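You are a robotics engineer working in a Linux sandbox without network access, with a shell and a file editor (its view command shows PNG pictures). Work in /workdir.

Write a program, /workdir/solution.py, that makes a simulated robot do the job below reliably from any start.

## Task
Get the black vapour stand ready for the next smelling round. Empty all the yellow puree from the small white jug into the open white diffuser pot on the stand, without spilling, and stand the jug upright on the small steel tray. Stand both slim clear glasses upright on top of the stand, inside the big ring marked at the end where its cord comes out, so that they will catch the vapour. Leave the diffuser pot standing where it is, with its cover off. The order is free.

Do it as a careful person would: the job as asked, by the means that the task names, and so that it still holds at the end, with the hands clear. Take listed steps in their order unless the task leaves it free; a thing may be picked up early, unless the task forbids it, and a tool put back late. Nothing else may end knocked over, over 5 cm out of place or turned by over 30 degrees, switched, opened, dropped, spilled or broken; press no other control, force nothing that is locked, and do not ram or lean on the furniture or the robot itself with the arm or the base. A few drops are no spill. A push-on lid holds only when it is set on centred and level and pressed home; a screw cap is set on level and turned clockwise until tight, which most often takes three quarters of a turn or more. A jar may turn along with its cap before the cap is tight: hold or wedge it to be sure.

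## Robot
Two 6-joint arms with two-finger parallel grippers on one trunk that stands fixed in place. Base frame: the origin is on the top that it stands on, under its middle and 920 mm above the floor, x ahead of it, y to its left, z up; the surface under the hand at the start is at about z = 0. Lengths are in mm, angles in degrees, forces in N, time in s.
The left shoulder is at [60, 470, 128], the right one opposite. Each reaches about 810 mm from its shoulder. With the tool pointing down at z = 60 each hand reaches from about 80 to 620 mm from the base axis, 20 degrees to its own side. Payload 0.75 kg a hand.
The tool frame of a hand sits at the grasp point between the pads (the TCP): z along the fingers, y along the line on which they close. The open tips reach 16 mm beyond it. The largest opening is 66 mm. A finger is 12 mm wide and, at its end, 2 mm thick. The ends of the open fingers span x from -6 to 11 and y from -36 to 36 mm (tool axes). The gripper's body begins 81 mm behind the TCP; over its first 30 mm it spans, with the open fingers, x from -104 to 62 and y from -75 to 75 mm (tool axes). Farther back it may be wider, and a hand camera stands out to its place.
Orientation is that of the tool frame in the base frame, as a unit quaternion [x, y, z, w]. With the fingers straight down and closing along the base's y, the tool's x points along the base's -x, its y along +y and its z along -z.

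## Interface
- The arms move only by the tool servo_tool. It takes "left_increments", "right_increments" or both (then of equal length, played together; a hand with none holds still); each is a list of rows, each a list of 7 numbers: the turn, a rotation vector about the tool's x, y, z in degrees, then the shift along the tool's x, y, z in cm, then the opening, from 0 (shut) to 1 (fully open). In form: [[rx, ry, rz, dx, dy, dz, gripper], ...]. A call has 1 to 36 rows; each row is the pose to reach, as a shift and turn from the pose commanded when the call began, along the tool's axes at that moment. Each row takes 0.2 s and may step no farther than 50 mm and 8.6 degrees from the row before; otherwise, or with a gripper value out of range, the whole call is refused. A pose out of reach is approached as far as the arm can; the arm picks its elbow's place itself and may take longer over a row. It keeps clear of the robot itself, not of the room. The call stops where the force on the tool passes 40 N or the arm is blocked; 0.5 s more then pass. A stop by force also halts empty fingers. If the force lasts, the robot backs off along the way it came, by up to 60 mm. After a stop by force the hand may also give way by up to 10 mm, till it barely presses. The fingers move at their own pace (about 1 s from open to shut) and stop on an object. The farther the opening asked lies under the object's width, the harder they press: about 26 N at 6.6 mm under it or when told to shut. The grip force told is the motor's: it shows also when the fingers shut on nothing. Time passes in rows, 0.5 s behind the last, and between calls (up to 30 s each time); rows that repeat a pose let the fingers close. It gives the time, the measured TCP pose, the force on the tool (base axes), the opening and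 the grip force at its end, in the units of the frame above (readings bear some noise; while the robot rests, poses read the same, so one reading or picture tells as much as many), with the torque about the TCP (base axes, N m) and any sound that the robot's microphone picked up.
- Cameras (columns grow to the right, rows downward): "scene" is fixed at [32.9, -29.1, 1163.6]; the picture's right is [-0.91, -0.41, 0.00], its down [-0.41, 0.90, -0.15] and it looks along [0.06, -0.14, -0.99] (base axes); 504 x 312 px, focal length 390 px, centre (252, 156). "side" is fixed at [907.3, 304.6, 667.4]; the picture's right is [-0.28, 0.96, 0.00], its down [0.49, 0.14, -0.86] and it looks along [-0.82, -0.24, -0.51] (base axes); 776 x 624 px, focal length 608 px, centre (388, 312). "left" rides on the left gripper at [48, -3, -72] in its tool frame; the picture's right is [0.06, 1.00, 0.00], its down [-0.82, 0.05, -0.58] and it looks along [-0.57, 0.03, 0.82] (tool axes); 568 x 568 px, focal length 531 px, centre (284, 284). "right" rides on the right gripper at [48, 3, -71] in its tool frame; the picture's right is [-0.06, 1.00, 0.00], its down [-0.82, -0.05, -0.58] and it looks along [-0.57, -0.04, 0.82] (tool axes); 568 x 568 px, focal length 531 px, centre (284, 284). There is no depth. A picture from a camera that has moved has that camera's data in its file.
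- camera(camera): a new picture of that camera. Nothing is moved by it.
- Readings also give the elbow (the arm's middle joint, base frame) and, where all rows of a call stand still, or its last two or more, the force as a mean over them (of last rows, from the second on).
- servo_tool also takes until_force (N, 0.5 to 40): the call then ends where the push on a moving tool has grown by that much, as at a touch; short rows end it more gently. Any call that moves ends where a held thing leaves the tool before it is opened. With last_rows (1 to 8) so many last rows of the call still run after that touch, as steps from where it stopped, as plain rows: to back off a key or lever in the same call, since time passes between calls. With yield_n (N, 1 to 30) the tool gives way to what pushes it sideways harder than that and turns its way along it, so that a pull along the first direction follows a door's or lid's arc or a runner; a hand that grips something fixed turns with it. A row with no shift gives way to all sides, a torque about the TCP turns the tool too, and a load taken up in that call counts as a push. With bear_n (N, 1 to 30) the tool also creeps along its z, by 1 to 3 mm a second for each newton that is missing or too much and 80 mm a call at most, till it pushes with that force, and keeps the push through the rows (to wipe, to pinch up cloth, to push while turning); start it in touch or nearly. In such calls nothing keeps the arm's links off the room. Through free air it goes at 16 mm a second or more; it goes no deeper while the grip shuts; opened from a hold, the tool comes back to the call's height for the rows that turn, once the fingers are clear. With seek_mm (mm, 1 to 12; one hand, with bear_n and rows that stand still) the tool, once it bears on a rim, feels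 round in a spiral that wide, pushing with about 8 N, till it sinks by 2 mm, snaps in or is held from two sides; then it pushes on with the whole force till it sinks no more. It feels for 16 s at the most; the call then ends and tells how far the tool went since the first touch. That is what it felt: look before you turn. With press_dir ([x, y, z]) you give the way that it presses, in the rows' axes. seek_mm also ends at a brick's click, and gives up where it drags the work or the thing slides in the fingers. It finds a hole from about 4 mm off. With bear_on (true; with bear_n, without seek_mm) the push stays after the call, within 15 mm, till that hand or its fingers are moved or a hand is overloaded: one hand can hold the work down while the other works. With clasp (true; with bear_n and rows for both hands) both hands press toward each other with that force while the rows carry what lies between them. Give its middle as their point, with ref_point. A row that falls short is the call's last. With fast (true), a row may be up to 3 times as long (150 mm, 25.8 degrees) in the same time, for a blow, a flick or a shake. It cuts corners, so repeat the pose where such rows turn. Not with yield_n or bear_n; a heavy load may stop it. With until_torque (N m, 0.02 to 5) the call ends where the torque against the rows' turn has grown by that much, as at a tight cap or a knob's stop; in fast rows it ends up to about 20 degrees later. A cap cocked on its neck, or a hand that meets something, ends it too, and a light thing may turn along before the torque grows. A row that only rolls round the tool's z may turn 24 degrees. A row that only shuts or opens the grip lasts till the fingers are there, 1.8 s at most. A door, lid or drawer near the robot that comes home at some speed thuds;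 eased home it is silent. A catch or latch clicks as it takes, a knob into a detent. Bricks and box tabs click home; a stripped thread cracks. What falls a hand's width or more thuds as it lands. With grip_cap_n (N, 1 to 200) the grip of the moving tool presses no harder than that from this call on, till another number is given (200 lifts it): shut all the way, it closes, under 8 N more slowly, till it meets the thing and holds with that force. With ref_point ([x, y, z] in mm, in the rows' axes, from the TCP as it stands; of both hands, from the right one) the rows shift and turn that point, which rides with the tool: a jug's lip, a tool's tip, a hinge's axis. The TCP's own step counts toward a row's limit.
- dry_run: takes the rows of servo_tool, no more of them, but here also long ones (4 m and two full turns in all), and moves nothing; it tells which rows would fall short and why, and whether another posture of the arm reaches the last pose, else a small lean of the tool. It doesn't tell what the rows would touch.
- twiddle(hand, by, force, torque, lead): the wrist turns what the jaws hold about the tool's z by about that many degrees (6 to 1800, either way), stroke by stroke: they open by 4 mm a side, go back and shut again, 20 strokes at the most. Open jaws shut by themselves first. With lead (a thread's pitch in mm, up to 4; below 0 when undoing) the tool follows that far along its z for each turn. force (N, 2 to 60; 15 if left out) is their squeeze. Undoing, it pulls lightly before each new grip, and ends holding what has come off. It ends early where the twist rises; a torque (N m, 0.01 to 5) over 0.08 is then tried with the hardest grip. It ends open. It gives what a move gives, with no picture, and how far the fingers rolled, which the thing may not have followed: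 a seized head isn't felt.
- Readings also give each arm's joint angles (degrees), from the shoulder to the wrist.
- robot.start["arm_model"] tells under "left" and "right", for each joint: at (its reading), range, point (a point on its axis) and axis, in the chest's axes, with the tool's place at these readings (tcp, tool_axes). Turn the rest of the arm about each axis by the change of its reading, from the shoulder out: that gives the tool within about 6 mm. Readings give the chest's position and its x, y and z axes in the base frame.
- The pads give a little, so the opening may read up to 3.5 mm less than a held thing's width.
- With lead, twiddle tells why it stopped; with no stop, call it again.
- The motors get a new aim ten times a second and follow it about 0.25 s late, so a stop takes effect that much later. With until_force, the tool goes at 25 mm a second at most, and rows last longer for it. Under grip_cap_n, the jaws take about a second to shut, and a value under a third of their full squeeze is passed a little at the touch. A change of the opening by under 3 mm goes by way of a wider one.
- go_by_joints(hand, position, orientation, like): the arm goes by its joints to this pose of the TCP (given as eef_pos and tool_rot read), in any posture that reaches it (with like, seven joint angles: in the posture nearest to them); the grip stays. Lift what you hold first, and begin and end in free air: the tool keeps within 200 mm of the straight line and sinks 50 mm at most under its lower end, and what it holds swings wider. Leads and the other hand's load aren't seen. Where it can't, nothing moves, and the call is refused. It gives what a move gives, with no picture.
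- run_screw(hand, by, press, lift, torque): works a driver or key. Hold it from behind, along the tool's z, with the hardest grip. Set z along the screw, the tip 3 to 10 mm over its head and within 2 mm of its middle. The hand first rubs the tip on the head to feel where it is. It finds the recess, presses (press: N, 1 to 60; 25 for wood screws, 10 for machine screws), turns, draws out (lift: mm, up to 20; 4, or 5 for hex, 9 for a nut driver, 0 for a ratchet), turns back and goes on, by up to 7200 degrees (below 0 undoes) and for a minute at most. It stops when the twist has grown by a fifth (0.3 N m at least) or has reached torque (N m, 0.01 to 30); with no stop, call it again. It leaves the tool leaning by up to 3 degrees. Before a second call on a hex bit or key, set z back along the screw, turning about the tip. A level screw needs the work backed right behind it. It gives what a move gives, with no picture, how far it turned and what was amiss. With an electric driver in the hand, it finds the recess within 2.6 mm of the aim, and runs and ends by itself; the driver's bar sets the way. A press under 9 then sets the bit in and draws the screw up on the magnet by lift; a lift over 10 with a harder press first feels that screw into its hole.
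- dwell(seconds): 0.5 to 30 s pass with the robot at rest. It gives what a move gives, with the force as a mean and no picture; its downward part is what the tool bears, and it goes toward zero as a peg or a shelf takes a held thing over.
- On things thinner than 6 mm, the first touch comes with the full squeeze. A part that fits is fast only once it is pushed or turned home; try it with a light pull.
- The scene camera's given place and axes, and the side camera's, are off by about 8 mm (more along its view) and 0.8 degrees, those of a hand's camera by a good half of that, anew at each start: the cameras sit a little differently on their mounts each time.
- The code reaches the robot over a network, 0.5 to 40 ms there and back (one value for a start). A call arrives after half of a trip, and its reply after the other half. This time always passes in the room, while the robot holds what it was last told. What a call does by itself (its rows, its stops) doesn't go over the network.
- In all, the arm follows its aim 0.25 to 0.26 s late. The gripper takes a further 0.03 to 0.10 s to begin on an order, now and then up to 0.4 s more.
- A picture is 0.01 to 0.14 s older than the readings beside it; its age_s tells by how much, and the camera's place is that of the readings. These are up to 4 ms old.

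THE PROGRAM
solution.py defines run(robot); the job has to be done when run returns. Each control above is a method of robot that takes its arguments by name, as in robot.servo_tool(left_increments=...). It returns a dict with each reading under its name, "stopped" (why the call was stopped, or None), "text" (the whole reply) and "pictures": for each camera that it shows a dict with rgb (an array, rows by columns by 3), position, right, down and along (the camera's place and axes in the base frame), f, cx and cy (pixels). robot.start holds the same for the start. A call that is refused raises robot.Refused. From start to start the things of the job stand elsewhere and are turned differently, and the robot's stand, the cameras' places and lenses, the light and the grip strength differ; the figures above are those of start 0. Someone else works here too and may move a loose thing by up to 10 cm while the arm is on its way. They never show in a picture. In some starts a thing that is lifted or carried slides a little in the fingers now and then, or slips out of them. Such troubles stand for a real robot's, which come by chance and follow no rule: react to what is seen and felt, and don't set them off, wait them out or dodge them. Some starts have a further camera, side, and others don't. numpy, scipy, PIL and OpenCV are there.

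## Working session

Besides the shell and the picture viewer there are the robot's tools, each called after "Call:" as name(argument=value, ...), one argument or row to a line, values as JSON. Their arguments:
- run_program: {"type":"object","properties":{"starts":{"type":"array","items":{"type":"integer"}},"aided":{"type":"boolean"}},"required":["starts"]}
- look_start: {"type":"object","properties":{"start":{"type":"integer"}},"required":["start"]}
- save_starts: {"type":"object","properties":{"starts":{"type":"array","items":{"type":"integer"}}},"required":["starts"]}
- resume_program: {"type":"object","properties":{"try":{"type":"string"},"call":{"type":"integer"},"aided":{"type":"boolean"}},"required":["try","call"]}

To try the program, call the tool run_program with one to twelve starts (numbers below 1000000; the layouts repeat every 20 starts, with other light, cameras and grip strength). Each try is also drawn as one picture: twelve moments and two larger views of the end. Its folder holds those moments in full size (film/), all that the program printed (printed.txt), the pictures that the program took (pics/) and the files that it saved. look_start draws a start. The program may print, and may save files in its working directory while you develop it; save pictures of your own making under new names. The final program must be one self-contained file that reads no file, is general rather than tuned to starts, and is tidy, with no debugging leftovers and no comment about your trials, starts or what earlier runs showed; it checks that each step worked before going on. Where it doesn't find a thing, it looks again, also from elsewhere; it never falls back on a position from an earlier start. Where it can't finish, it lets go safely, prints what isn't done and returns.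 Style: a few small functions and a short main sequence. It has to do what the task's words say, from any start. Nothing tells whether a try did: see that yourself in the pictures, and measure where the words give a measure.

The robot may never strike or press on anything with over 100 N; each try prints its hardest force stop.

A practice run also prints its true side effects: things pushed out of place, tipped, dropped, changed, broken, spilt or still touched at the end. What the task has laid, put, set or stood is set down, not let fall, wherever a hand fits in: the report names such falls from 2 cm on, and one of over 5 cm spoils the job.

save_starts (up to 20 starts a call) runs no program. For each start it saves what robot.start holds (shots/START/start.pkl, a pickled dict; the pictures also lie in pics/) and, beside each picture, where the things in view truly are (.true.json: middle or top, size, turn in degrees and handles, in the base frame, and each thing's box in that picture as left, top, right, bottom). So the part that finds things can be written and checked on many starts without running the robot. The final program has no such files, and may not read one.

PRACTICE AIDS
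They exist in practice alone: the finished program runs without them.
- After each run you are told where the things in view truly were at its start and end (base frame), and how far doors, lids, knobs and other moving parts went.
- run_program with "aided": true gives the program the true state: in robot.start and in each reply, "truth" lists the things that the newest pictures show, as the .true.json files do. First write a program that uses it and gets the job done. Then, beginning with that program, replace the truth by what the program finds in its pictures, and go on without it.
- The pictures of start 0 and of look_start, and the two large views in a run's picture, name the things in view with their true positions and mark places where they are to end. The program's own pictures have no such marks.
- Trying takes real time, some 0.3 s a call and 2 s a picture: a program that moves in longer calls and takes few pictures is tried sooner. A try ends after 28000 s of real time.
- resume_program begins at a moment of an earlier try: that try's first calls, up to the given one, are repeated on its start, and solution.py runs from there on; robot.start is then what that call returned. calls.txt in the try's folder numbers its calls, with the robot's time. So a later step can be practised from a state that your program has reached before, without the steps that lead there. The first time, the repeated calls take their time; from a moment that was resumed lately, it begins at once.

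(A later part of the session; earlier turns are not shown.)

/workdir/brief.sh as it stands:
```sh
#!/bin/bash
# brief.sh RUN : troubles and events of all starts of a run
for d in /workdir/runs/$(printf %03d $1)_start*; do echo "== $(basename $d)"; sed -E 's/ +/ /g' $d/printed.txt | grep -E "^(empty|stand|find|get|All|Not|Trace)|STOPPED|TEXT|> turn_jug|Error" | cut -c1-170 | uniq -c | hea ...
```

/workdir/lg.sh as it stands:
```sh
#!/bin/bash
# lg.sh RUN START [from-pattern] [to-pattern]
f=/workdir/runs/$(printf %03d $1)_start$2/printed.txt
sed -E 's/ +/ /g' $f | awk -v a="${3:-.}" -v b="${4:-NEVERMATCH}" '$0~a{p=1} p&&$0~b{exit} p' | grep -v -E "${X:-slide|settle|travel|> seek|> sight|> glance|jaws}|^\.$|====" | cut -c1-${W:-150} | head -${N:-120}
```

Call:
run_program(
  starts=[216,212,126,37],
  aided=true,
)

```text
start 216: the program ran to its end; ended at 390 s after 332 calls; force stops 0; side effects: none; picture: runs/047_start216/film.png
truly, at the start (base frame, mm): milk jug middle [111.0, -120.0, 50.0], turned 14.0 degrees; mist diffuser middle [327.0, 182.0, 114.0], turned -27.0 degrees; catch tray top [260.0, -110.0, 4.0], turned -90.0 degrees; aroma glass middle [80.0, 84.0, 49.0], turned 53.0 degrees; second vapour ring top [296.0, 123.0, 75.0], turned -90.0 degrees; aroma glass middle [129.0, 240.0, 49.0], turned 16.0 degrees; black photo camera middle [275.0, -468.0, 56.0], turned -165.0 degrees; diffuser cover middle [480.0, 430.0, 52.0], turned -90.0 degrees; black vapour stand middle [296.0, 230.0, 43.0], turned -90.0 degrees; water test tube middle [591.0, 459.0, 54.0], turned -92.0 degrees; water test tube middle [590.0, 432.0, 54.0], turned -92.0 degrees; pear juice test tube middle [592.0, 487.0, 54.0], turned -92.0 degrees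; water test tube middle [606.0, -451.0, 54.0], turned -91.0 degrees; water test tube middle [607.0, -424.0, 54.0], turned -91.0 degrees; black vapour stand cord middle [456.0, -386.0, -48.0]; lime syrup test tube middle [614.0, 458.0, 54.0], turned -92.0 degrees
truly, at the end (base frame, mm): milk jug middle [262.0, -132.0, 54.0], turned -64.0 degrees; mist diffuser middle [327.0, 182.0, 114.0], turned -27.0 degrees; catch tray top [260.0, -110.0, 4.0], turned -90.0 degrees; aroma glass middle [296.0, 78.0, 124.0], turned 64.0 degrees; second vapour ring top [296.0, 123.0, 75.0], turned -90.0 degrees; aroma glass middle [249.0, 132.0, 124.0], turned 51.0 degrees; black photo camera middle [275.0, -468.0, 56.0], turned -165.0 degrees; diffuser cover middle [480.0, 430.0, 52.0], turned -90.0 degrees; black vapour stand middle [296.0, 230.0, 43.0], turned -90.0 degrees; water test tube middle [606.0, -451.0, 54.0], turned -91.0 degrees; water test tube middle [607.0, -424.0, 54.0], turned -91.0 degrees; black vapour stand cord middle [456.0, -386.0, -48.0]; pear juice test tube middle [607.0, -396.0, 54.0], turned -91.0 degrees; lime syrup test tube middle [629.0, -452.0, 54.0], turned -91.0 degrees; test tube rack middle [602.0, 458.0, 39.0], turned -92.0 degrees; lime syrup test tube middle [629.0, -424.0, 54.0], turned -91.0 degrees
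truly, parts that move: first mist switch turns from 0 (shut) to 50 (open) degrees: -0 at the start, -0 to -0 on the way, -0 at the end; second mist switch turns from 0 (shut) to 50 (open) degrees: -0 at the start, -0 to -0 on the way, -0 at the end
======================================================================================================================================================================================================================================================================================================================================================================================================================================================================================================================================================================================================================================================================================================================================================================================================================================================================================================================================================================================================================================================================================================================================================================================================================================================================================================================================================================================================================================================================================================================================================================================================================================================================================================================================================================================================================================================================================================================================================================================================================================================================================================================================================================================================================================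=============================================================================================================================================================================================================================================================================================================================================================

start 212: the program ran to its end; ended at 368 s after 299 calls; force stops 0; side effects: none; picture: runs/047_start212/film.png
truly, at the start (base frame, mm): milk jug middle [99.0, -167.0, 50.0], turned 73.0 degrees; mist diffuser middle [244.0, 140.0, 114.0], turned -37.0 degrees; catch tray top [253.0, -181.0, 4.0], turned 176.0 degrees; aroma glass middle [67.0, 86.0, 49.0], turned -72.0 degrees; second vapour ring top [296.0, 123.0, 75.0], turned -90.0 degrees; aroma glass middle [137.0, 297.0, 49.0], turned 103.0 degrees; black photo camera middle [275.0, -468.0, 56.0], turned -165.0 degrees; diffuser cover middle [480.0, 430.0, 52.0], turned -90.0 degrees; black vapour stand middle [296.0, 230.0, 43.0], turned -90.0 degrees; water test tube middle [591.0, 459.0, 54.0], turned -92.0 degrees; pear juice test tube middle [592.0, 487.0, 54.0], turned -92.0 degrees; water test tube middle [590.0, 432.0, 54.0], turned -92.0 degrees; water test tube middle [606.0, -451.0, 54.0], turned -91.0 degrees; pencil middle [280.0, 725.0, 4.0], turned -2.0 degrees; water test tube middle [607.0, -424.0, 54.0], turned -91.0 degrees; black vapour stand cord middle [456.0, -386.0, -48.0]
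truly, at the end (base frame, mm): milk jug middle [240.0, -169.0, 54.0], turned 126.0 degrees; mist diffuser middle [244.0, 140.0, 114.0], turned -37.0 degrees; catch tray top [251.0, -182.0, 4.0], turned 176.0 degrees; aroma glass middle [295.0, 75.0, 124.0], turned -41.0 degrees; second vapour ring top [296.0, 123.0, 75.0], turned -90.0 degrees; aroma glass middle [325.0, 155.0, 124.0], turned 150.0 degrees; black photo camera middle [275.0, -468.0, 56.0], turned -165.0 degrees; diffuser cover middle [480.0, 430.0, 52.0], turned -90.0 degrees; black vapour stand middle [296.0, 230.0, 43.0], turned -90.0 degrees; water test tube middle [591.0, 459.0, 54.0], turned -92.0 degrees; water test tube middle [590.0, 432.0, 54.0], turned -92.0 degrees; pear juice test tube middle [592.0, 487.0, 54.0], turned -92.0 degrees; water test tube middle [606.0, -451.0, 54.0], turned -91.0 degrees; water test tube middle [607.0, -424.0, 54.0], turned -91.0 degrees; black vapour stand cord middle [456.0, -386.0, -48.0]; lime syrup test tube middle [613.0, 431.0, 54.0], turned -92.0 degrees
truly, parts that move: second mist switch turns from 0 (shut) to 50 (open) degrees: -0 at the start, -0 to -0 on the way, -0 at the end; first mist switch turns from 0 (shut) to 50 (open) degrees: -0 at the start, -0 to -0 on the way, -0 at the end
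================================================================================================================================================================================================================================================================================================================================================================================================================================================================================================================================================================================================================================================================================================================================================================================================================================================================================================================================================================================================================================================================================================================================================================================================================================================================================================================================================================================================================================================================================================================================================================================================================================================================================================================================================================================================================================================================================================================================================================================================================================================================================================================================================================================================================================================================================================================================================================================================================================================================================================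===================================================================================================

start 126: the program ran to its end; ended at 454 s after 375 calls; force stops 0; side effects: none; picture: runs/047_start126/film.png
truly, at the start (base frame, mm): milk jug middle [135.0, -265.0, 50.0], turned -97.0 degrees; mist diffuser middle [295.0, -41.0, 114.0], turned 112.0 degrees; catch tray top [260.0, -260.0, 4.0], turned -90.0 degrees; aroma glass middle [149.0, -74.0, 49.0], turned 101.0 degrees; second vapour ring top [296.0, -27.0, 75.0], turned -90.0 degrees; aroma glass middle [133.0, 128.0, 49.0], turned -111.0 degrees; pencil middle [280.0, 575.0, 4.0], turned -2.0 degrees; diffuser cover middle [480.0, 280.0, 52.0], turned -90.0 degrees; grinder catch tray middle [260.0, -260.0, 7.0], turned -90.0 degrees; black tasting cup middle [585.0, 456.0, 50.0], turned -90.0 degrees; judge 3 score sheet middle [321.0, 725.0, 3.0]; judge 3 clipboard middle [330.0, 725.0, 7.0], turned -89.0 degrees; pear juice test tube middle [592.0, 337.0, 54.0], turned -92.0 degrees; water test tube middle [591.0, 309.0, 54.0], turned -92.0 degrees; cherry juice test tube middle [615.0, 336.0, 54.0], turned -92.0 degrees; water test tube middle [589.0, 653.0, 54.0], turned -88.0 degrees
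truly, at the end (base frame, mm): milk jug middle [256.0, -274.0, 54.0], turned -124.0 degrees; mist diffuser middle [295.0, -41.0, 114.0], turned 112.0 degrees; catch tray top [260.0, -260.0, 4.0], turned -90.0 degrees; aroma glass middle [225.0, -12.0, 124.0], turned 113.0 degrees; second vapour ring top [296.0, -27.0, 75.0], turned -90.0 degrees; aroma glass middle [274.0, 36.0, 124.0], turned 0.0 degrees; black photo camera middle [275.0, -618.0, 56.0], turned -165.0 degrees; pencil middle [280.0, 575.0, 4.0], turned -2.0 degrees; diffuser cover middle [480.0, 280.0, 52.0], turned -90.0 degrees; grinder catch tray middle [260.0, -260.0, 7.0], turned -90.0 degrees; black tasting cup middle [585.0, 456.0, 50.0], turned -90.0 degrees; black vapour stand cord middle [456.0, -536.0, -48.0]; judge 3 score sheet middle [321.0, 725.0, 3.0]; pear juice test tube middle [592.0, 337.0, 54.0], turned -92.0 degrees; judge 3 clipboard middle [330.0, 725.0, 7.0], turned -89.0 degrees; pear juice test tube middle [607.0, -546.0, 54.0], turned -91.0 degrees
truly, parts that move: second mist switch turns from 0 (shut) to 50 (open) degrees: -0 at the start, -0 to -0 on the way, -0 at the end; first mist switch turns from 0 (shut) to 50 (open) degrees: -0 at the start, -0 to -0 on the way, -0 at the end
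================================================================================================================================================================================================================================================================================================================================================================================================================================================================================================================================================================================================================================================================================================================================================================================================================================================================================================================================================================================================================================================================================================================================================================================================================================================================================================================================================================================================================================================================================================================================================================================================================================================================================================================================================================================================================================================================================================================================================================================================================================================================================================================================================================================================================================================================================================================================================================================================================================================================================================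===================================================================================================

start 37: the program ran to its end; ended at 356 s after 285 calls; force stops 0; side effects: none; picture: runs/047_start37/film.png
truly, at the start (base frame, mm): milk jug middle [111.0, -137.0, 50.0], turned -159.0 degrees; mist diffuser middle [328.0, 116.0, 114.0], turned -159.0 degrees; catch tray top [268.0, -73.0, 4.0], turned 1.0 degrees; aroma glass middle [80.0, 62.0, 49.0], turned 130.0 degrees; second vapour ring top [296.0, 123.0, 75.0], turned -90.0 degrees; aroma glass middle [118.0, 255.0, 49.0], turned 80.0 degrees; black photo camera middle [275.0, -468.0, 56.0], turned -165.0 degrees; diffuser cover middle [480.0, 430.0, 52.0], turned -90.0 degrees; first mist switch middle [187.0, 330.0, 30.0], turned to -0.0 degrees (shut 0.0, open 50.0); black vapour stand middle [296.0, 230.0, 43.0], turned -90.0 degrees; water test tube middle [591.0, 459.0, 54.0], turned -92.0 degrees; pear juice test tube middle [592.0, 487.0, 54.0], turned -92.0 degrees; water test tube middle [590.0, 432.0, 54.0], turned -92.0 degrees; water test tube middle [606.0, -451.0, 54.0], turned -91.0 degrees; pencil middle [280.0, 725.0, 4.0], turned -2.0 degrees; water test tube middle [607.0, -424.0, 54.0], turned -91.0 degrees
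truly, at the end (base frame, mm): milk jug middle [254.0, -65.0, 54.0], turned 151.0 degrees; mist diffuser middle [328.0, 116.0, 114.0], turned -159.0 degrees; aroma glass middle [247.0, 132.0, 124.0], turned 140.0 degrees; second vapour ring top [296.0, 123.0, 75.0], turned -90.0 degrees; aroma glass middle [274.0, 66.0, 124.0], turned 31.0 degrees; black photo camera middle [275.0, -468.0, 56.0], turned -165.0 degrees; diffuser cover middle [480.0, 430.0, 52.0], turned -90.0 degrees; first mist switch middle [187.0, 330.0, 30.0], turned to -0.0 degrees (shut 0.0, open 50.0); black vapour stand middle [296.0, 230.0, 43.0], turned -90.0 degrees; water test tube middle [591.0, 459.0, 54.0], turned -92.0 degrees; water test tube middle [590.0, 432.0, 54.0], turned -92.0 degrees; water test tube middle [606.0, -451.0, 54.0], turned -91.0 degrees; water test tube middle [607.0, -424.0, 54.0], turned -91.0 degrees; black vapour stand cord middle [456.0, -386.0, -48.0]; pear juice test tube middle [607.0, -396.0, 54.0], turned -91.0 degrees; pencil middle [280.0, 725.0, 4.0], turned -2.0 degrees
truly, parts that move: first mist switch turns from 0 (shut) to 50 (open) degrees: -0 at the start, -0 to -0 on the way, -0 at the end; second mist switch turns from 0 (shut) to 50 (open) degrees: -0 at the start, -0 to -0 on the way, -0 at the end
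================================================================================================================================================================================================================================================================================================================================================================================================================================================================================================================================================================================================================================================================================================================================================================================================================================================================================================================================================================================================================================================================================================================================================================================================================================================================================================================================================================================================================================================================================================================================================================================================================================================================================================================================================================================================================================================================================================================================================================================================================================================================================================================================================================================================================================================================================================================================================================================================================================================================================================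===================================================================================================
```

```bash
cd /workdir; ./brief.sh 47; python3 t41.py | grep ^047
```

```text
== 047_start126
      1 find the things: the pictures of the pot and the jug do not agree
      1  222 276 #174 > turn_jug -9.32
      1  269 323 #210 TEXT right hand out of reach, approached as far as the arm can: row 2 (row 2: the arm would meet the robot's body; short by 4.0 mm and 0.0 degrees)
      1 All done.
== 047_start212
      1  120 173 #88 > turn_jug 11.37
      1  217 298 #167 TEXT go_by_joints was refused: it found no way there; nothing moved [80.0524058166747, -14.59127108585541, 0.0, 113.23173274941583, 103.28373641942362, -27.
      1 All done.
== 047_start216
      1  113 160 #84 > turn_jug 10.01
      1 empty the jug and stand it on the tray: the right hand does not get to its place
      1  181 243 #148 > turn_jug 10.01
      1  256 353 #219 TEXT go_by_joints was refused: it found no way there; nothing moved [70.46837978268601, 0.08752511186320225, 0.0, 108.02122188796785, 62.486936100273596, -2
      1 All done.
== 047_start37
      1  110 159 #79 > turn_jug 1.98
      1  210 295 #164 TEXT go_by_joints was refused: it found no way there; nothing moved [79.99730470464891, -8.332680741104145, 0.0, 129.51496599004187, 49.26304054932753, -25.
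      1 All done.
047 126 r z 66.1 y  90 p16 sight ['-3.9', '-5.8'] w 10.9 9.6 8.5 sag -25.5 -28.9 | tilt 10 | inh  -0.1 -0.6 -10.2 20.9 50.3 -7.2 | feel -72.7 -4.5 63.2 t10.5)
047 212 r z 66.1 y -90 p16 sight ['-1.5', '-1.3'] w 8.8 8.8 8.4 sag -14.5 -15. | tilt 4 | inh  1.8 3. -0.5 17.1 -50.1 0.9 | feel -69.8 1.5 67.6 t3.3)
047 216 r z 64.2 y  90 p22 sight ['0.9', '0.3'] w 9.8 8.7 8.7 sag -12.1 -13. | tilt 5 | inh  3. -0.2 -4.7 16.4 51.9 2.9 | feel -69.9 -5.6 65.3 t6.2)
047 216 r z 64.2 y  90 p22 sight ['0.8', '0.6'] w 9.8 9.0 8.5 sag -16. -17.5 | tilt 9 | inh  2.4 1. -3.2 18.8 52.9 3.3 | feel -71.6 -3. 66.  t9.2)
047  37 r z 66.1 y -90 p16 sight ['-1.6', '-1.6'] w 9.3 8.4 8.4 sag -11.2 -12.9 | tilt 5 | inh  1.9 3.5 -6.2 15.2 -49.8 -0.7 | feel -70.1 3.7 66.  t3.7)
```

```bash
cd /workdir && X='^====|> seek|> sight|> glance' W=175 N=95 ./lg.sh 47 216 "> take_jug" "> pour"; X='^====|> seek|> sight|> glance' W=175 N=45 ./lg.sh 47 216 "> pour" "> let_go"
```

```text
 113 159 #84 > take_jug 
 113 160 #84 > turn_jug 10.01
 113 162 #84 > grasp right jug (92.7 -123.3 0.0 y-167 t0.0) (-71.0 -3.5 64.2 y90 t112.0) [ 35.3 -22.8 143.4 80.4 60.7 -113.8]
 120 167 #88 go_along travel right 2 [ 35.3 -22.8 143.4 80.4 60.7 -113.8] at [ 177.3 -175.1 193.7]
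 120 169 #90 search [scene@22 side@23] jug arr1481 -> [[0.47 (94.6 -124.8 0.0 y-166 t0.0)] [0.16 (49.2 -162.6 0.0 y-112 t0.0)] [0.14 (105.1 -128.2 0.0 y-157 t0.0)]]
 123 171 #91 jaws w 33.0 f 0.0
 125 172 #92 slide to [ 178.1 -175.6 94.2] err [-0.3 -2.1 -1.1] F [1.7, 3.1, 6.9] w 33.0
 125 172 #92 settle err [-1.7 -0.7 1.4 -0.1 -0.4 0.4] bias [0. 0. 0. 0. 0. 0.]
 125 173 #93 refine [right@24] handle (92.7 -123.3 0.0 y-167 t0.0) [12 0 9] (0.0 0.0 0.0 y0 t0.0) -> [0.60 (95.6 -122.6 0.9 y-167 t0.0)]
 126 174 #94 slide to [ 171.3 -134.4 78.2] err [-3.8 -3.6 -1.8] F [-5.5, -8.6, 6.3] w 33.0
 127 174 #95 slide to [ 171.3 -134.4 78.2] err [-0.9 -0.9 -0.7] F [-7.2, -7.5, 4.9] w 33.0
 127 174 #95 settle err [-0.9 -1.1 0.4 0.1 -0.2 -0.1] bias [ 2.7 2.5 1.3 0.4 -0.4 0.1]
 127 175 #96 refine [right@25] handle (95.6 -122.6 0.9 y-167 t0.0) [12 0 9] (0.0 0.0 0.0 y0 t0.0) -> [0.45 (96.2 -122.5 0.3 y-167 t0.0)]
 129 177 #97 slide to [ 164.4 -102.6 64.5] err [ 0.3 -1.6 -1.3] F [-5.4, -9.4, 4.9] w 33.0
 130 177 #98 slide to [ 164.4 -102.6 64.5] err [ 1.1 -0.4 -2.4] F [-5.6, -6.9, 5.8] w 33.0
 131 178 #99 slide to [ 164.4 -102.6 64.5] err [-0.6 0.6 -2.3] F [-2.6, -7.2, 1.3] w 33.0
 131 178 #100 slide to [ 164.4 -102.6 64.5] err [-0.1 0.9 -1.4] F [-2.1, -3.1, 1.8] w 33.0
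 131 178 #100 settle err [-1. 0.1 -1.3 0. -0.1 0.2] bias [ 2.1 3.5 5.5 1.2 -0.6 0.1]
 133 179 #101 jaws w 9.8 f 33.0
 133 179 #101 > lift right
 134 181 #102 slide to [ 164. -100.8 95. ] err [ -1.3 -1.6 -12.1] F [-0.1, -2.8, -16.8] w 8.7
 137 183 #103 slide to [ 164. -100.8 228. ] err [ 2.5 4. -13. ] F [1.5, 0.3, -12.0] w 8.7
 137 184 #104 TRUTH milk jug (117.0, -113.0, 199.0) 11.0 5
 137 184 #104 INHAND [ 3. -0.2 -4.7 16.4 51.9 2.9] told [-3.9 -8.2 -8.6] w 8.7
 137 187 #106 TRUTH milk jug (116.0, -113.0, 199.0) 11.0 5
 137 187 #106 INHAND [ 2.1 -0.2 -5. 16.3 52.8 3.2] told [-4.8 -8.2 -9. ] w 8.7
 137 189 #106 feel grip [-69.9 -5.6 65.3] thing (104.8 -122.2 146.2 y-167 t6.2)
 137 189 #106 > pour right
 142 194 #109 go_along travel right 2 [ 51.3 36. 49.9 20.4 32.6 -18.4] at [466.1 98.4 248.9]
 142 195 #110 TRUTH milk jug (415.0, 121.0, 239.0) -31.0 12
 142 195 #110 INHAND [-0. 1.8 -4.1 13.7 55. 3. ] told [ 1.2 -9.7 -5.8] w 8.4
 142 196 #111 TRUTH milk jug (416.0, 121.0, 239.0) -31.0 12
 142 196 #111 INHAND [-0.9 1.8 -4.6 13.4 54.1 3.4] told [ 0.3 -9.7 -6.3] w 8.4
 142 196 #112 TRUTH milk jug (416.0, 121.0, 240.0) -31.0 11
 142 196 #112 INHAND [-1.2 0.9 -4.2 12.5 54.2 2.9] told [ 0. -10.6 -5.9] w 8.4
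 142 198 #112 feel grip [-70.8 -6.7 64.2] thing (395.8 119.8 187.4 y149 t10.6)
 142 200 #113 TRUTH milk jug (417.0, 122.0, 240.0) -31.0 11
 142 200 #113 INHAND [-2.1 1. -4.7 11.9 53.8 4.1] told [ -0.8 -10.5 -6.4] w 8.4
 142 201 #114 search [scene@32 side@33] pot arr2121 -> [[0.66 (328.7 179.7 75.0 y0 t0.0)] [0.23 (330.3 167.0 75.0 y0 t0.0)] [0.23 (315.4 180.1 75.0 y0 t0.0)]]
 146 203 #116 slide to [469.6 99.2 267.6] err [-0.5 1.7 -7.6] F [-16.3, -21.4, -9.5] w 8.4
 147 204 #117 slide to [469.6 99.2 267.6] err [ 2. 1.6 -7.1] F [10.2, 9.6, 4.0] w 8.4
 148 204 #118 slide to [469.6 99.2 267.6] err [ 2.6 1.4 -7.9] F [7.1, 8.2, 0.5] w 8.4
 148 205 #119 slide to [469.6 99.2 267.6] err [ 1. 2. -10.2] F [10.5, 13.1, 0.8] w 8.4
 149 206 #120 slide to [469.6 99.2 267.6] err [ 1.6 1.3 -11.2] F [4.3, 3.7, -7.2] w 8.4
 150 207 #121 ! pour the right hand does not get to its place
empty the jug and stand it on the tray: the right hand does not get to its place
 150 207 #121 > put right arr517 arr517
 155 213 #124 go_along travel right 2 [ 55.1 -7.7 125.7 82. 64. -110.1] at [118.7 -78.4 213.7]
 155 214 #125 TRUTH milk jug (75.0, -111.0, 200.0) 31.0 6
 155 214 #125 INHAND [ 3.4 0.5 -4.2 16.9 53.4 3.6] told [ -4.4 -7.4 -10.3] w 8.5
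 155 215 #126 TRUTH milk jug (75.0, -112.0, 200.0) 31.0 6
 155 215 #126 INHAND [ 3.3 1.3 -3.6 17.2 54. 2.9] told [-4.5 -6.6 -9.8] w 8.5
 155 216 #127 TRUTH milk jug (75.0, -112.0, 200.0) 31.0 5
 155 216 #127 INHAND [ 3.3 1.3 -3.6 17.2 54. 2.9] told [-4.5 -6.6 -9.8] w 8.5
 155 218 #127 feel grip [-69.9 -6.2 64.1] thing (65.0 -123.6 149.5 y-149 t4.6)
 155 218 #127 > set_down right (56.2 -122.5 0.0 y-150 t0.0) 16.00
 159 221 #128 slide to [113.6 -82.2 112.1] err [ 0. -0.5 -1.8] F [1.5, 3.2, 4.4] w 8.5
 160 223 #129 slide to [113.6 -82.2 100.1] err [-0.6 -1.3 -3.8] F [-2.2, -0.6, 3.7] w 8.5
 162 224 #130 slide to [113.6 -82.2 88.1] err [ 0.7 -0.3 -3. ] F [0.2, 1.0, 3.4] w 8.5
 163 225 #131 slide to [113.6 -82.2 80.1] err [ 0.5 0.2 -3. ] F [0.7, 1.6, 4.4] w 8.5
 164 227 #132 slide to [113.6 -82.2 76.1] err [ 0.3 0.6 -3.2] F [0.9, 1.8, 3.3] w 8.5
 164 228 #133 slide to [113.6 -82.2 72.1] err [-0.2 -0.1 -2.4] F [1.2, 3.5, 3.5] w 8.5
 165 229 #134 slide to [113.6 -82.2 68.1] err [-1.4 -1. -4.1] F [-1.9, -0.9, 4.3] w 8.5
 166 230 #135 slide to [113.6 -82.2 64.1] err [-0.8 -0.8 -1. ] F [-2.6, -4.0, 8.7] w 8.5
```

```bash
cd /workdir && X='^====|> seek|> sight|> glance' W=175 N=70 ./lg.sh 47 126 "> take_jug" "> pour"; grep -E "calibrate|search|agree" runs/047_start126/printed.txt | head -12 | sed -E 's/ +/ /g' | cut -c1-400
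```

```text
 222 275 #174 > take_jug 
 222 276 #174 > turn_jug -9.32
 222 277 #174 > grasp right jug (140.6 -246.8 0.0 y82 t0.0) (-55.0 0.0 88.0 y180 t180.0) [ 66.7 -33.6 125.7 0. 87.8 -15.2]
 227 279 #176 go_along travel right 2 [ 66.7 -33.6 125.7 0. 87.8 -15.2] at [ 132.6 -299.8 197.9]
 227 281 #178 search [scene@37 side@38] jug arr1481 -> [[0.48 (144.9 -243.7 0.0 y81 t0.0)] [0.15 (172.6 -226.2 0.0 y52 t0.0)] [0.14 (171.5 -252.6 0.0 y61 t0.0)]]
 229 283 #179 jaws w 33.0 f 0.0
 230 283 #180 slide to [ 132.8 -301.2 168. ] err [ 0.4 -1. 0.2] F [1.8, 6.4, 6.1] w 33.0
 230 283 #180 settle err [-1. 0.6 0.2 0.1 -0.6 0. ] bias [0. 0. 0. 0. 0. 0.]
 230 284 #181 refine [right@39] top handle (140.6 -246.8 0.0 y82 t0.0) [6 12 0] (0.0 0.0 0.0 y0 t0.0) -> [0.78 (142.6 -246.2 0.0 y82 t0.0)]
 232 285 #182 slide to [ 134.8 -300.6 123. ] err [0.6 1.7 0.6] F [-0.9, 1.0, 6.5] w 33.0
 232 285 #182 settle err [1.8 0.3 0.6 0.1 0.1 0.1] bias [0. 0. 0. 0. 0. 0.]
 232 286 #183 refine [right@40] top handle (142.6 -246.2 0.0 y82 t0.0) [6 12 0] (0.0 0.0 0.0 y0 t0.0) -> [0.74 (143.2 -245.5 0.0 y82 t0.0)]
 233 287 #184 slide to [ 135.4 -300. 88. ] err [-0.5 0.8 0.7] F [0.1, 1.4, 7.6] w 33.0
 233 287 #184 settle err [ 0.7 -0.6 0.7 0.1 0.1 0.1] bias [0. 0. 0. 0. 0. 0.]
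 235 289 #185 jaws w 10.7 f 32.7
 243 296 #186 > let_go right
 244 298 #187 jaws w 33.5 f 0.0
 248 300 #190 slide to [ 139.2 -261.4 167.2] err [-1.1 -1.8 -2.1] F [-0.6, -0.3, -9.8] w 33.5
 249 301 #191 slide to [ 139.2 -261.4 200. ] err [-0.1 -1.9 -3.2] F [-0.5, 2.6, -9.1] w 33.5
 249 301 #191 settle err [-1.8 0.2 -3.3 0.4 -2. -0.1] bias [0. 0. 7.1 0. 0. 0. ]
 250 302 #192 jaws w 65.9 f 0.1
 250 302 #192 > find jug
 252 304 #193 go_along travel right 2 [ 74.7 -11.6 99.3 -7.8 105.2 -31.5] at [ 151.4 -235.2 249. ]
 252 304 #194 TRUTH milk jug (139.0, -227.0, 50.0) -97.0 0
 252 305 #194 search [right@41] jug arr707 -> [[0.72 (146.3 -208.9 0.0 y83 t0.0)] [0.29 (171.5 -263.1 0.0 y-93 t0.0)] [0.22 (177.8 -155.2 0.0 y87 t0.0)]]
 252 306 #194 > grasp right jug (146.3 -208.9 0.0 y83 t0.0) (-71.0 -3.4 66.1 y90 t106.0) [129.6 -2.2 127.9 -46. 114.2 142.6]
 259 311 #199 go_along travel right 2 [129.6 -2.2 127.9 -46. 114.2 142.6] at [ 64.2 -269.9 199. ]
 259 313 #201 search [scene@42 side@43] jug arr1481 -> [[0.57 (149.0 -206.1 0.0 y83 t0.0)] [0.15 (174.6 -217.7 0.0 y52 t0.0)] [0.14 (174.7 -192.9 0.0 y60 t0.0)]]
 261 314 #202 jaws w 33.2 f 0.1
 263 315 #203 slide to [ 64.3 -269.9 88.1] err [-1.5 -0.4 0.9] F [-3.4, 4.2, 6.1] w 33.2
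 263 315 #203 settle err [ 0.4 0.6 1.6 -0.1 -0.2 0.2] bias [0. 0. 0. 0. 0. 0.]
 263 317 #204 refine [right@44] handle (146.3 -208.9 0.0 y83 t0.0) [12 0 9] (0.0 0.0 0.0 y0 t0.0) -> [0.52 (145.9 -212.0 -3.9 y83 t0.0)]
 264 318 #205 slide to [ 106.8 -278.5 71.9] err [-2.1 -0.3 -1.5] F [-4.6, 4.1, 2.3] w 33.2
 264 318 #205 settle err [-2. 0.5 1.6 -0. -0.3 0.3] bias [0. 0. 0. 0. 0. 0.]
 264 319 #206 refine [right@45] handle (145.9 -212.0 -3.9 y83 t0.0) [12 0 9] (0.0 0.0 0.0 y0 t0.0) -> [0.34 (145.7 -213.5 -5.8 y83 t0.0)]
 266 320 #207 slide to [ 140. -284.4 60.3] err [-2. 2.4 -0.8] F [-3.7, 4.2, 5.7] w 33.2
 267 321 #208 slide to [ 140. -284.4 60.3] err [-0.1 -0.4 -1.2] F [-4.9, 4.8, 2.5] w 33.2
 267 321 #208 settle err [-1.1 0.4 -0.3 0. -0.1 0.3] bias [ 1.4 -1.7 0.5 -0.1 -0.2 -0.1]
 268 322 #209 jaws w 10.9 f 32.8
 268 322 #209 > lift right
 269 323 #210 TEXT right hand out of reach, approached as far as the arm can: row 2 (row 2: the arm would meet the robot's body; short by 4.0 mm and 0.0 degrees)
 269 323 #210 slide to [ 141. -284.8 89.4] err [ 0.5 0.5 -25.5] F [-2.2, 7.8, -7.1] w 9.6
 272 326 #211 slide to [ 141. -284.8 228.1] err [ 0.8 -1. -28.9] F [0.0, -1.6, -12.1] w 8.5
 272 326 #212 TRUTH milk jug (136.0, -235.0, 179.0) -94.0 10
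 272 326 #212 INHAND [ -0.1 -0.6 -10.2 20.9 50.3 -7.2] told [ -3.6 11.2 -14. ] w 8.5
 272 330 #214 feel grip [-72.7 -4.5 63.2] thing (145.4 -225.5 124.0 y85 t10.5)
 0 2 #1 search [scene@0] pot arr61529 4 0 -> [[0.69 (286.4 -39.7 75.0 y0 t0.0)] [0.38 (120.1 -224.0 75.0 y0 t0.0)] [0.32 (609.8 -47.4 75.0 y0 t0.0)]]
 0 14 #1 search [scene@0] stand arr2253 -> [[0.41 (285.7 80.0 0.0 y-89 t0.0)] [0.15 (259.1 79.6 0.0 y-86 t0.0)] [0.12 (381.0 -70.3 0.0 y-27 t0.0)]]
 0 25 #3 search [scene@1 side@2] jug arr11263 -> [[0.20 (142.3 -234.0 0.0 y81 t0.0)] [0.12 (164.1 -220.6 0.0 y66 t0.0)] [0.12 (203.8 -261.7 0.0 y30 t0.0)]]
 77 122 #70 ! take_bearings the pictures of the pot and the jug do not agree
find the things: the pictures of the pot and the jug do not agree
 77 133 #71 search [scene@15] pot arr61529 4 0 -> [[0.70 (286.5 -39.7 75.0 y0 t0.0)] [0.39 (120.1 -224.0 75.0 y0 t0.0)] [0.32 (609.8 -47.4 75.0 y0 t0.0)]]
 77 137 #71 search [scene@15] stand arr2253 -> [[0.41 (285.7 80.0 0.0 y-89 t0.0)] [0.15 (259.0 79.5 0.0 y-86 t0.0)] [0.12 (375.2 -82.6 0.0 y-35 t0.0)]]
 77 145 #73 search [scene@16 side@17] jug arr11264 -> [[0.18 (142.2 -234.3 0.0 y82 t0.0)] [0.14 (167.1 -221.3 0.0 y75 t0.0)] [0.13 (203.2 -261.8 0.0 y30 t0.0)]]
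 178 229 #152 calibrate pot=(301.5 -39.3 75.0 y2 t0.0) stand=(301.3 82.9 0.0 y-90 t0.0) jug=(144.8 -244.1 0.0 y84 t0.0) left=[-1.9 0.6 -1.2 1.8 2.3 -0.4 2.5 -1. 0.7 -0.4 0.2 0. ] right=[ 0.6 0.4 -0.6 -2.9 -1.2 1.4 -2.1 0.2 3.2 0.4 0. -0.1] scene=[ 0. 0. 0. 0. 0. 0. -1.1 -5.2 -1.3 0.5 -0.4 0.2] side=[ 0. 0. 0. 0. 0. 0. -4. -0.2 -5.7 -0. -0.2 -0. ]
 178 231 #152 search [scene@16 side@17] tray arr5040 8 -> [[0.53 (267.9 -254.9 0.0 y90 t0.0)] [0.31 (267.8 -235.2 0.0 y90 t0.0)] [0.29 (243.4 -255.0 0.0 y91 t0.0)]]
 195 242 #154 search [right@30] tray arr386 -> [[0.59 (270.9 -257.1 0.0 y90 t0.0)] [0.35 (270.1 -231.5 0.0 y91 t0.0)] [0.25 (143.0 -264.2 0.0 y89 t0.0)]]
 195 247 #154 search [scene@16 side@17] jug arr11354 8 -> [[0.51 (144.9 -244.1 0.0 y83 t0.0)] [0.13 (176.5 -75.1 0.0 y151 t0.0)] [0.13 (213.8 -267.5 0.0 y29 t0.0)]]
```

```bash
cd /workdir && ls && wc -l p*.py && cat build.sh && ls old runs | tail -80
```

```text
C.pkl
V.pkl
__pycache__
base.pkl
brief.sh
build.sh
cal5.py
cal6.py
calib.py
close.pkl
dbg.py
dev.py
emul.py
endv.py
fake.py
ff.pkl
fing2.py
g212.npy
g212b.npy
gather.py
gset.py
guard.npy
heldglass.pkl
hfit.py
inhand.py
ji.txt
jt.py
lay.py
lg.sh
ly.txt
mkres.py
mkres2.py
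mont.py
mot.py
moved.py
obs.pkl
old
ov.py
p1_geometry.py
p2_room.py
p3_vision.py
p4_arm.py
p5_job.py
pics
plan.py
prof.py
rebuild.py
runs
shots
sol.py
solution.py
start0
sub.py
t1.py
t10.py
t11.py
t12.py
t13.py
t14.py
t15.py
t16.py
t2.py
t20.py
t21.py
t22.py
t23.py
t24.py
t25.py
t26.py
t27.py
t28.py
t29.py
t3.py
t30.py
t31.py
t32.py
t33.py
t34.py
t35.py
t36.py
t37.py
t38.py
t39.py
t4.py
t40.py
t41.py
t5.py
t6.py
t7.py
t8.py
t9.py
v
vis.py
wide.py
x1.py
x2.py
x3.py
  115 p1_geometry.py
  111 p2_room.py
  310 p3_vision.py
  190 p4_arm.py
  625 p5_job.py
  107 plan.py
    9 prof.py
 1467 total
#!/bin/bash
cd /workdir
cat p1_geometry.py p2_room.py p3_vision.py p4_arm.py p5_job.py > sol.py
if [ "$1" = final ]; then cp sol.py solution.py; else cat sol.py dbg.py > solution.py; fi
if [ "$1" = noside ]; then cat >> solution.py <<'EOT'
_run2 = run
def run(robot):
    robot.start['pictures'].pop('side', None); _run2(robot)
EOT
fi
if [ -n "$2" ]; then cat $2 >> solution.py; fi
python3 -m py_compile solution.py && wc -l sol.py
011_start9
012_start8
013_start9
014_start29
015_start11
015_start12
015_start13
015_start14
015_start8
015_start9
016_start12
016_start15
016_start16
016_start17
016_start18
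016_start19
017_start44
017_start45
017_start47
017_start50
017_start53
017_start56
018_start100
018_start101
018_start103
018_start105
019_start106
020_start107
020_start108
020_start110
020_start126
021_start126
022_start126
023_start126
024_start126
025_start12
025_start126
025_start37
025_start47
026_start200
026_start201
026_start202
026_start203
027_start204
027_start205
027_start206
027_start207
028_start208
028_start209
028_start210
028_start211
029_start212
029_start213
029_start214
029_start215
030_start212
031_start212
032_start212
033_start212
035_start212
036_start212
037_start212
038_start212
039_start212
040_start212
041_start1
041_start14
041_start5
041_start7
042_start216
042_start217
042_start218
042_start219
044_start216
045_start216
046_start216
047_start126
047_start212
047_start216
047_start37
```

```bash
cd /workdir && cat p1_geometry.py p2*.py
```

```text
"""Empty the jug into the diffuser pot, stand it on the tray, and stand both glasses in the ring at the cord's end.

Poses are 4 x 4 matrices in the base frame, in mm and degrees; a thing's frame has its origin under its middle.
"""
from itertools import product

import cv2
import numpy as np
from numpy.linalg import inv, norm
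from scipy.sparse.csgraph import dijkstra
from scipy.spatial.transform import Rotation


class Trouble(Exception):
    """A step did not go as it should."""


# ---------------------------------------------------------------- poses and kinematics

SHOULDER = {'right': np.array([60., -470, 128]), 'left': np.array([60., 470, 128])}
MIRROR = {'right': 1, 'left': -1}
UPPER_ARM, FOREARM, HAND = np.array([60., 0, 300]), 300., 199.8
LOWEST, HIGHEST = np.array([-175., -104, 19, -175, -105, -175]), np.array([175., 70, 178, 175, 126, 175])
PARKED = np.array([0., -19, 91, 0, 109, 0])


def shift(x=0., y=0., z=0.):
    x, y, z = np.broadcast_arrays(x, y, z)
    pose = np.tile(np.eye(4), x.shape + (1, 1))
    pose[..., :3, 3] = np.stack([x, y, z], -1)
    return pose


def turn(axis, degrees):
    angle, (i, j) = np.radians(degrees), {'x': (1, 2), 'y': (2, 0), 'z': (0, 1)}[axis]
    pose = np.tile(np.eye(4), np.shape(angle) + (1, 1))
    pose[..., i, i] = pose[..., j, j] = np.cos(angle)
    pose[..., j, i], pose[..., i, j] = np.sin(angle), -np.sin(angle)
    return pose


def nudge(x):
    """The pose for a shift and a rotation vector."""
    pose = shift(*np.moveaxis(x[..., :3], -1, 0))
    pose[..., :3, :3] = Rotation.from_rotvec(x[..., 3:].reshape(-1, 3), True).as_matrix().reshape(x.shape[:-1] + (3, 3))
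    return pose


def difference(a, b):
    """The nudge that leads from pose a to pose b, in the axes of a."""
    step = inv(a) @ b
    return np.concatenate([step[..., :3, 3], Rotation.from_matrix(step[..., :3, :3]).as_rotvec(True)], -1)


def line(a, b, mm=12.):
    step = difference(a, b)
    count = int(max(norm(step[:3]) / mm, norm(step[3:]) / 5)) + 1
    return a @ nudge(np.outer(np.arange(1, count + 1) / count, step))


def aim(azimuth, pitch):
    """The tool pointing toward azimuth and down by pitch, its fingers closing level."""
    return turn('z', azimuth) @ turn('y', 90. + pitch)


def apply(pose, points):
    return points @ np.swapaxes(pose[..., :3, :3], -1, -2) + pose[..., None, :3, 3]


def apart(a, b):
    return norm(a[..., :3, 3] - b[..., :3, 3], axis=-1)


def heading(pose):
    return np.degrees(np.arctan2(pose[1, 0], pose[0, 0]))


def grid(*axes):
    return np.stack(np.meshgrid(*axes, indexing='ij'), -1).reshape(-1, len(axes)).astype(float)


def around(pose, reach, step):
    """Points in a level disc about the pose."""
    steps = np.arange(-(reach // step), reach // step + 1) * step
    points = grid(steps, steps, [0])
    return points[norm(points, axis=1) <= reach] + pose[:3, 3]


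def links(hand, q):
    """The poses of the forearm and the tool."""
    q = np.moveaxis(q, -1, 0)
    waist, twist, roll = (turn('z', MIRROR[hand] * q[k]) for k in (0, 3, 5))
    forearm = shift(*SHOULDER[hand]) @ waist @ turn('y', q[1]) @ shift(*UPPER_ARM) @ turn('y', q[2])
    return forearm, forearm @ shift(z=FOREARM) @ twist @ turn('y', q[4]) @ roll @ shift(z=HAND)


def forward(hand, q):
    return links(hand, q)[1]


def inverse(hand, tool, bend):
    """Joint angles for the tool pose, with the wrist bent to the side `bend`; nan where out of reach."""
    wrist = tool[..., :3, 3] - HAND * tool[..., :3, 2] - SHOULDER[hand]
    upper, far, kink = norm(UPPER_ARM), norm(wrist, axis=-1), np.arctan2(UPPER_ARM[0], UPPER_ARM[2])
    with np.errstate(invalid='ignore'):
        elbow = np.arccos((far ** 2 - upper ** 2 - FOREARM ** 2) / (2 * upper * FOREARM)) + kink
        lean = np.arccos((far ** 2 + upper ** 2 - FOREARM ** 2) / (2 * upper * far))
    shoulder, waist = np.arccos(wrist[..., 2] / far) - lean - kink, np.arctan2(wrist[..., 1], wrist[..., 0])
    rest = turn('y', -np.degrees(shoulder + elbow)) @ turn('z', -np.degrees(waist)) @ tool
    twist = np.arctan2(bend * rest[..., 1, 2], bend * rest[..., 0, 2])
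    roll = np.arctan2(bend * rest[..., 2, 1], -bend * rest[..., 2, 0])
    wrist_bend, mirror = bend * np.arccos(rest[..., 2, 2].clip(-1, 1)), MIRROR[hand]
    return np.degrees(np.stack([mirror * waist, shoulder, elbow, mirror * twist, wrist_bend, mirror * roll], -1))


# ---------------------------------------------------------------- free space

PLATE, TRAY_FLOOR, POT_RIM, RING = 75., 4., 153., shift(107., 0., 75.)
CLUTTER = 115.  # nothing that stands on the table is taller

# Upright rounded boxes in a thing's frame: x, y, half length, half width, rounding, height.
SOLIDS = {
    'robot': [(0, 0, 0, 0, 52, 48), (0, 0, 0, 0, 36, 110)] + [solid for y in (-470, 470) for solid in (
        (60, y, 0, 0, 68, 150), (60, y, 0, 0, 108, 22), (-70, y, 55, 40, 0, 65))],
    'stand': [(0, 0, 216, 110, 0, PLATE), (0, -112, 110, 0, 12, 45)] + [
        (x, y, 0, 0, 8, 88) for x in (-204, 12, 204) for y in (-99, 99)] + [
        (0, 1235, 2000, 1000, 0, CLUTTER), (-1450, 0, 1000, 2000, 0, CLUTTER), (1610, 0, 1000, 2000, 0, CLUTTER),
        (-200, 200, 30, 20, 50, CLUTTER)],
    'pot': [(0, 0, 0, 0, 37, 78), (0, 0, 0, 0, 42, 9)],
    'tray': [(0, 0, 58, 53, 12, 14)],
    'jug': [(0, 0, 0, 0, 39, 100), (-55, 0, 15, 0, 7, 94)],
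    'glass': [(0, 0, 0, 0, 20, 98)],
}
POLE = [((0, 0, 90), (-150, 0, 570), 21), ((-110, -40, 670), (-110, 40, 670), 75)]
FEET = [((89, y, 21), (-116, y, -4), 117) for y in (-470, 470)]  # the robot keeps its hands this far off the arms' feet
# Balls that fill a carried thing: x, y, z, radius.
BALLS = {'jug': np.array([(0, 0, 37, 39), (0, 0, 72, 33), (28, 0, 88, 13), (-52, 0, 55, 28)], float),
         'glass': np.array([(0, 0, 20, 20), (0, 0, 48, 19), (0, 0, 80, 18)], float)}


def kind_of(name):
    return name.split()[-1]


def hand_balls(gap):
    balls = [(-80, 0, -108, 33), (-45, 0, -115, 20), (48, 0, -77, 16), (0, 0, -130, 36), (0, 0, -165, 38), (0, 0, -200, 38)]
    for side in (-1, 1):
        balls += [(3, side * (gap / 2 + 2), 9, 8), (2, side * (gap / 2 + 5), -10, 13)]
        for x in (-1, 1):
            balls += [(10 * x, side * (gap / 2 + 10), -33, 14), (14 * x, side * (gap / 2 + 13), -58, 17),
                      (12 * x, side * 60, -92, 25), (12 * x, side * 20, -92, 25)]
    return np.array(balls, float)


def to_rod(points, a, b, radius):
    a, ab = np.asarray(a, float)[..., None, :], np.subtract(b, a)[..., None, :]
    along = (((points - a) * ab).sum(-1) / (ab * ab).sum(-1)).clip(0, 1)
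    return norm(points - a - along[..., None] * ab, axis=-1) - radius


def to_things(points, things, rods=POLE):
    """The distance of points from the given things and rods."""
    distance = np.min([to_rod(points, *rod) for rod in rods], 0)
    for name, pose in things.items():
        x, y, z = np.moveaxis(apply(inv(pose), points), -1, 0)
        for x0, y0, length, width, rounding, height in SOLIDS[kind_of(name)]:
            dx, dy = np.abs(x - x0) - length, np.abs(y - y0) - width
            side = np.hypot(dx.clip(0), dy.clip(0)) + np.minimum(np.maximum(dx, dy), 0) - rounding
            outside = np.hypot(side.clip(0), np.maximum(z - height, -z - 20).clip(0))
            distance = np.minimum(distance, outside + np.minimum(np.maximum(side, z - height), 0))
    return distance


def clearance(hand, q, things, rods, gap, load, floor=0., sag=0.):
    """The least room, in mm, that the arm and its load's balls have in each posture; a joint's end counts as a wall."""
    slack = 3 * (np.nan_to_num(np.minimum(q - LOWEST, HIGHEST - q).min(-1), nan=-99) - 3)
    usable, bare = slack > 0, hand_balls(gap)
    (forearm, tool), balls = links(hand, q[usable]), np.vstack([bare, load])
    points = np.concatenate([apply(tool, balls[:, :3]), apply(forearm, np.outer(np.arange(5) * 60, (0, 0, 1)))], 1)
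    room = np.minimum(to_things(points - (0, 0, sag), things, rods), points[..., 2] - floor) - np.r_[balls[:, 3], [35] * 5]
    front, elbow = np.flatnonzero(balls[:, 2] > -120), forearm[:, :3, 3]
    own = np.minimum(to_rod(points[:, front], SHOULDER[hand], elbow, 27),
                     to_rod(points[:, front], elbow, elbow + 230 * forearm[:, :3, 2], 17)) - balls[front, 3]
    feet = to_things(points[:, :len(bare)], {}, FEET) - bare[:, 3]
    slack[usable] = np.min([slack[usable], room.min(1), 1.5 * own.min(1), feet.min(1)], 0)
    return slack


def between(a, b, degrees):
    count = int(np.abs(b - a).max() / degrees) + 1
    return a + np.outer(np.arange(1, count + 1) / count, b - a)


def route(hand, start, goal, room, margin, random):
    """Postures that lead from start to goal with room all the way, from a lazily checked road map."""
    ends, mix = np.array([start, goal]), random.random((600, 1))
    near_ends = room(ends) - 2

    def free(q):
        return room(q) > np.minimum(margin, (near_ends + np.abs(q[:, None] - ends).max(2)).min(1))

    if free(between(start, goal, 2)).all():
        return ends
    tools = forward(hand, ends)
    level = turn('z', random.normal(0, 50, 600)) @ tools[random.integers(2, size=600)]
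    level[:, :3, 3] = tools[0, :3, 3] + mix * (tools[1] - tools[0])[:3, 3] + random.normal((0, 0, 80), 110, (600, 3))
    nodes = random.permutation(np.vstack([inverse(hand, level, 1), inverse(hand, level, -1),
                                          start + mix * (goal - start) + random.normal(0, 25, (600, 6))]))
    nodes = np.vstack([ends, nodes[free(nodes) & (np.abs(nodes[:, 4]) > 12)][:160]])
    cost, checked = norm((nodes[:, None] - nodes) * (2, 2, 2, 1, 1, .6), axis=2) ** 1.3, set()
    for _ in range(500):
        before, path = dijkstra(cost, indices=1, return_predecessors=True)[1], [0]
        while path[-1] > 1 or path == [0]:
            path.append(before[path[-1]])
        if path[-1] < 0:
            break
        for a, b in set(zip(path, path[1:])) - checked:
            if free(between(nodes[a], nodes[b], 2)).all():
                checked.add((a, b))
            else:
                cost[a, b] = cost[b, a] = 0
        if checked.issuperset(zip(path, path[1:])):
            return nodes[path]
    raise Trouble(f'no free way for the {hand} arm')
```

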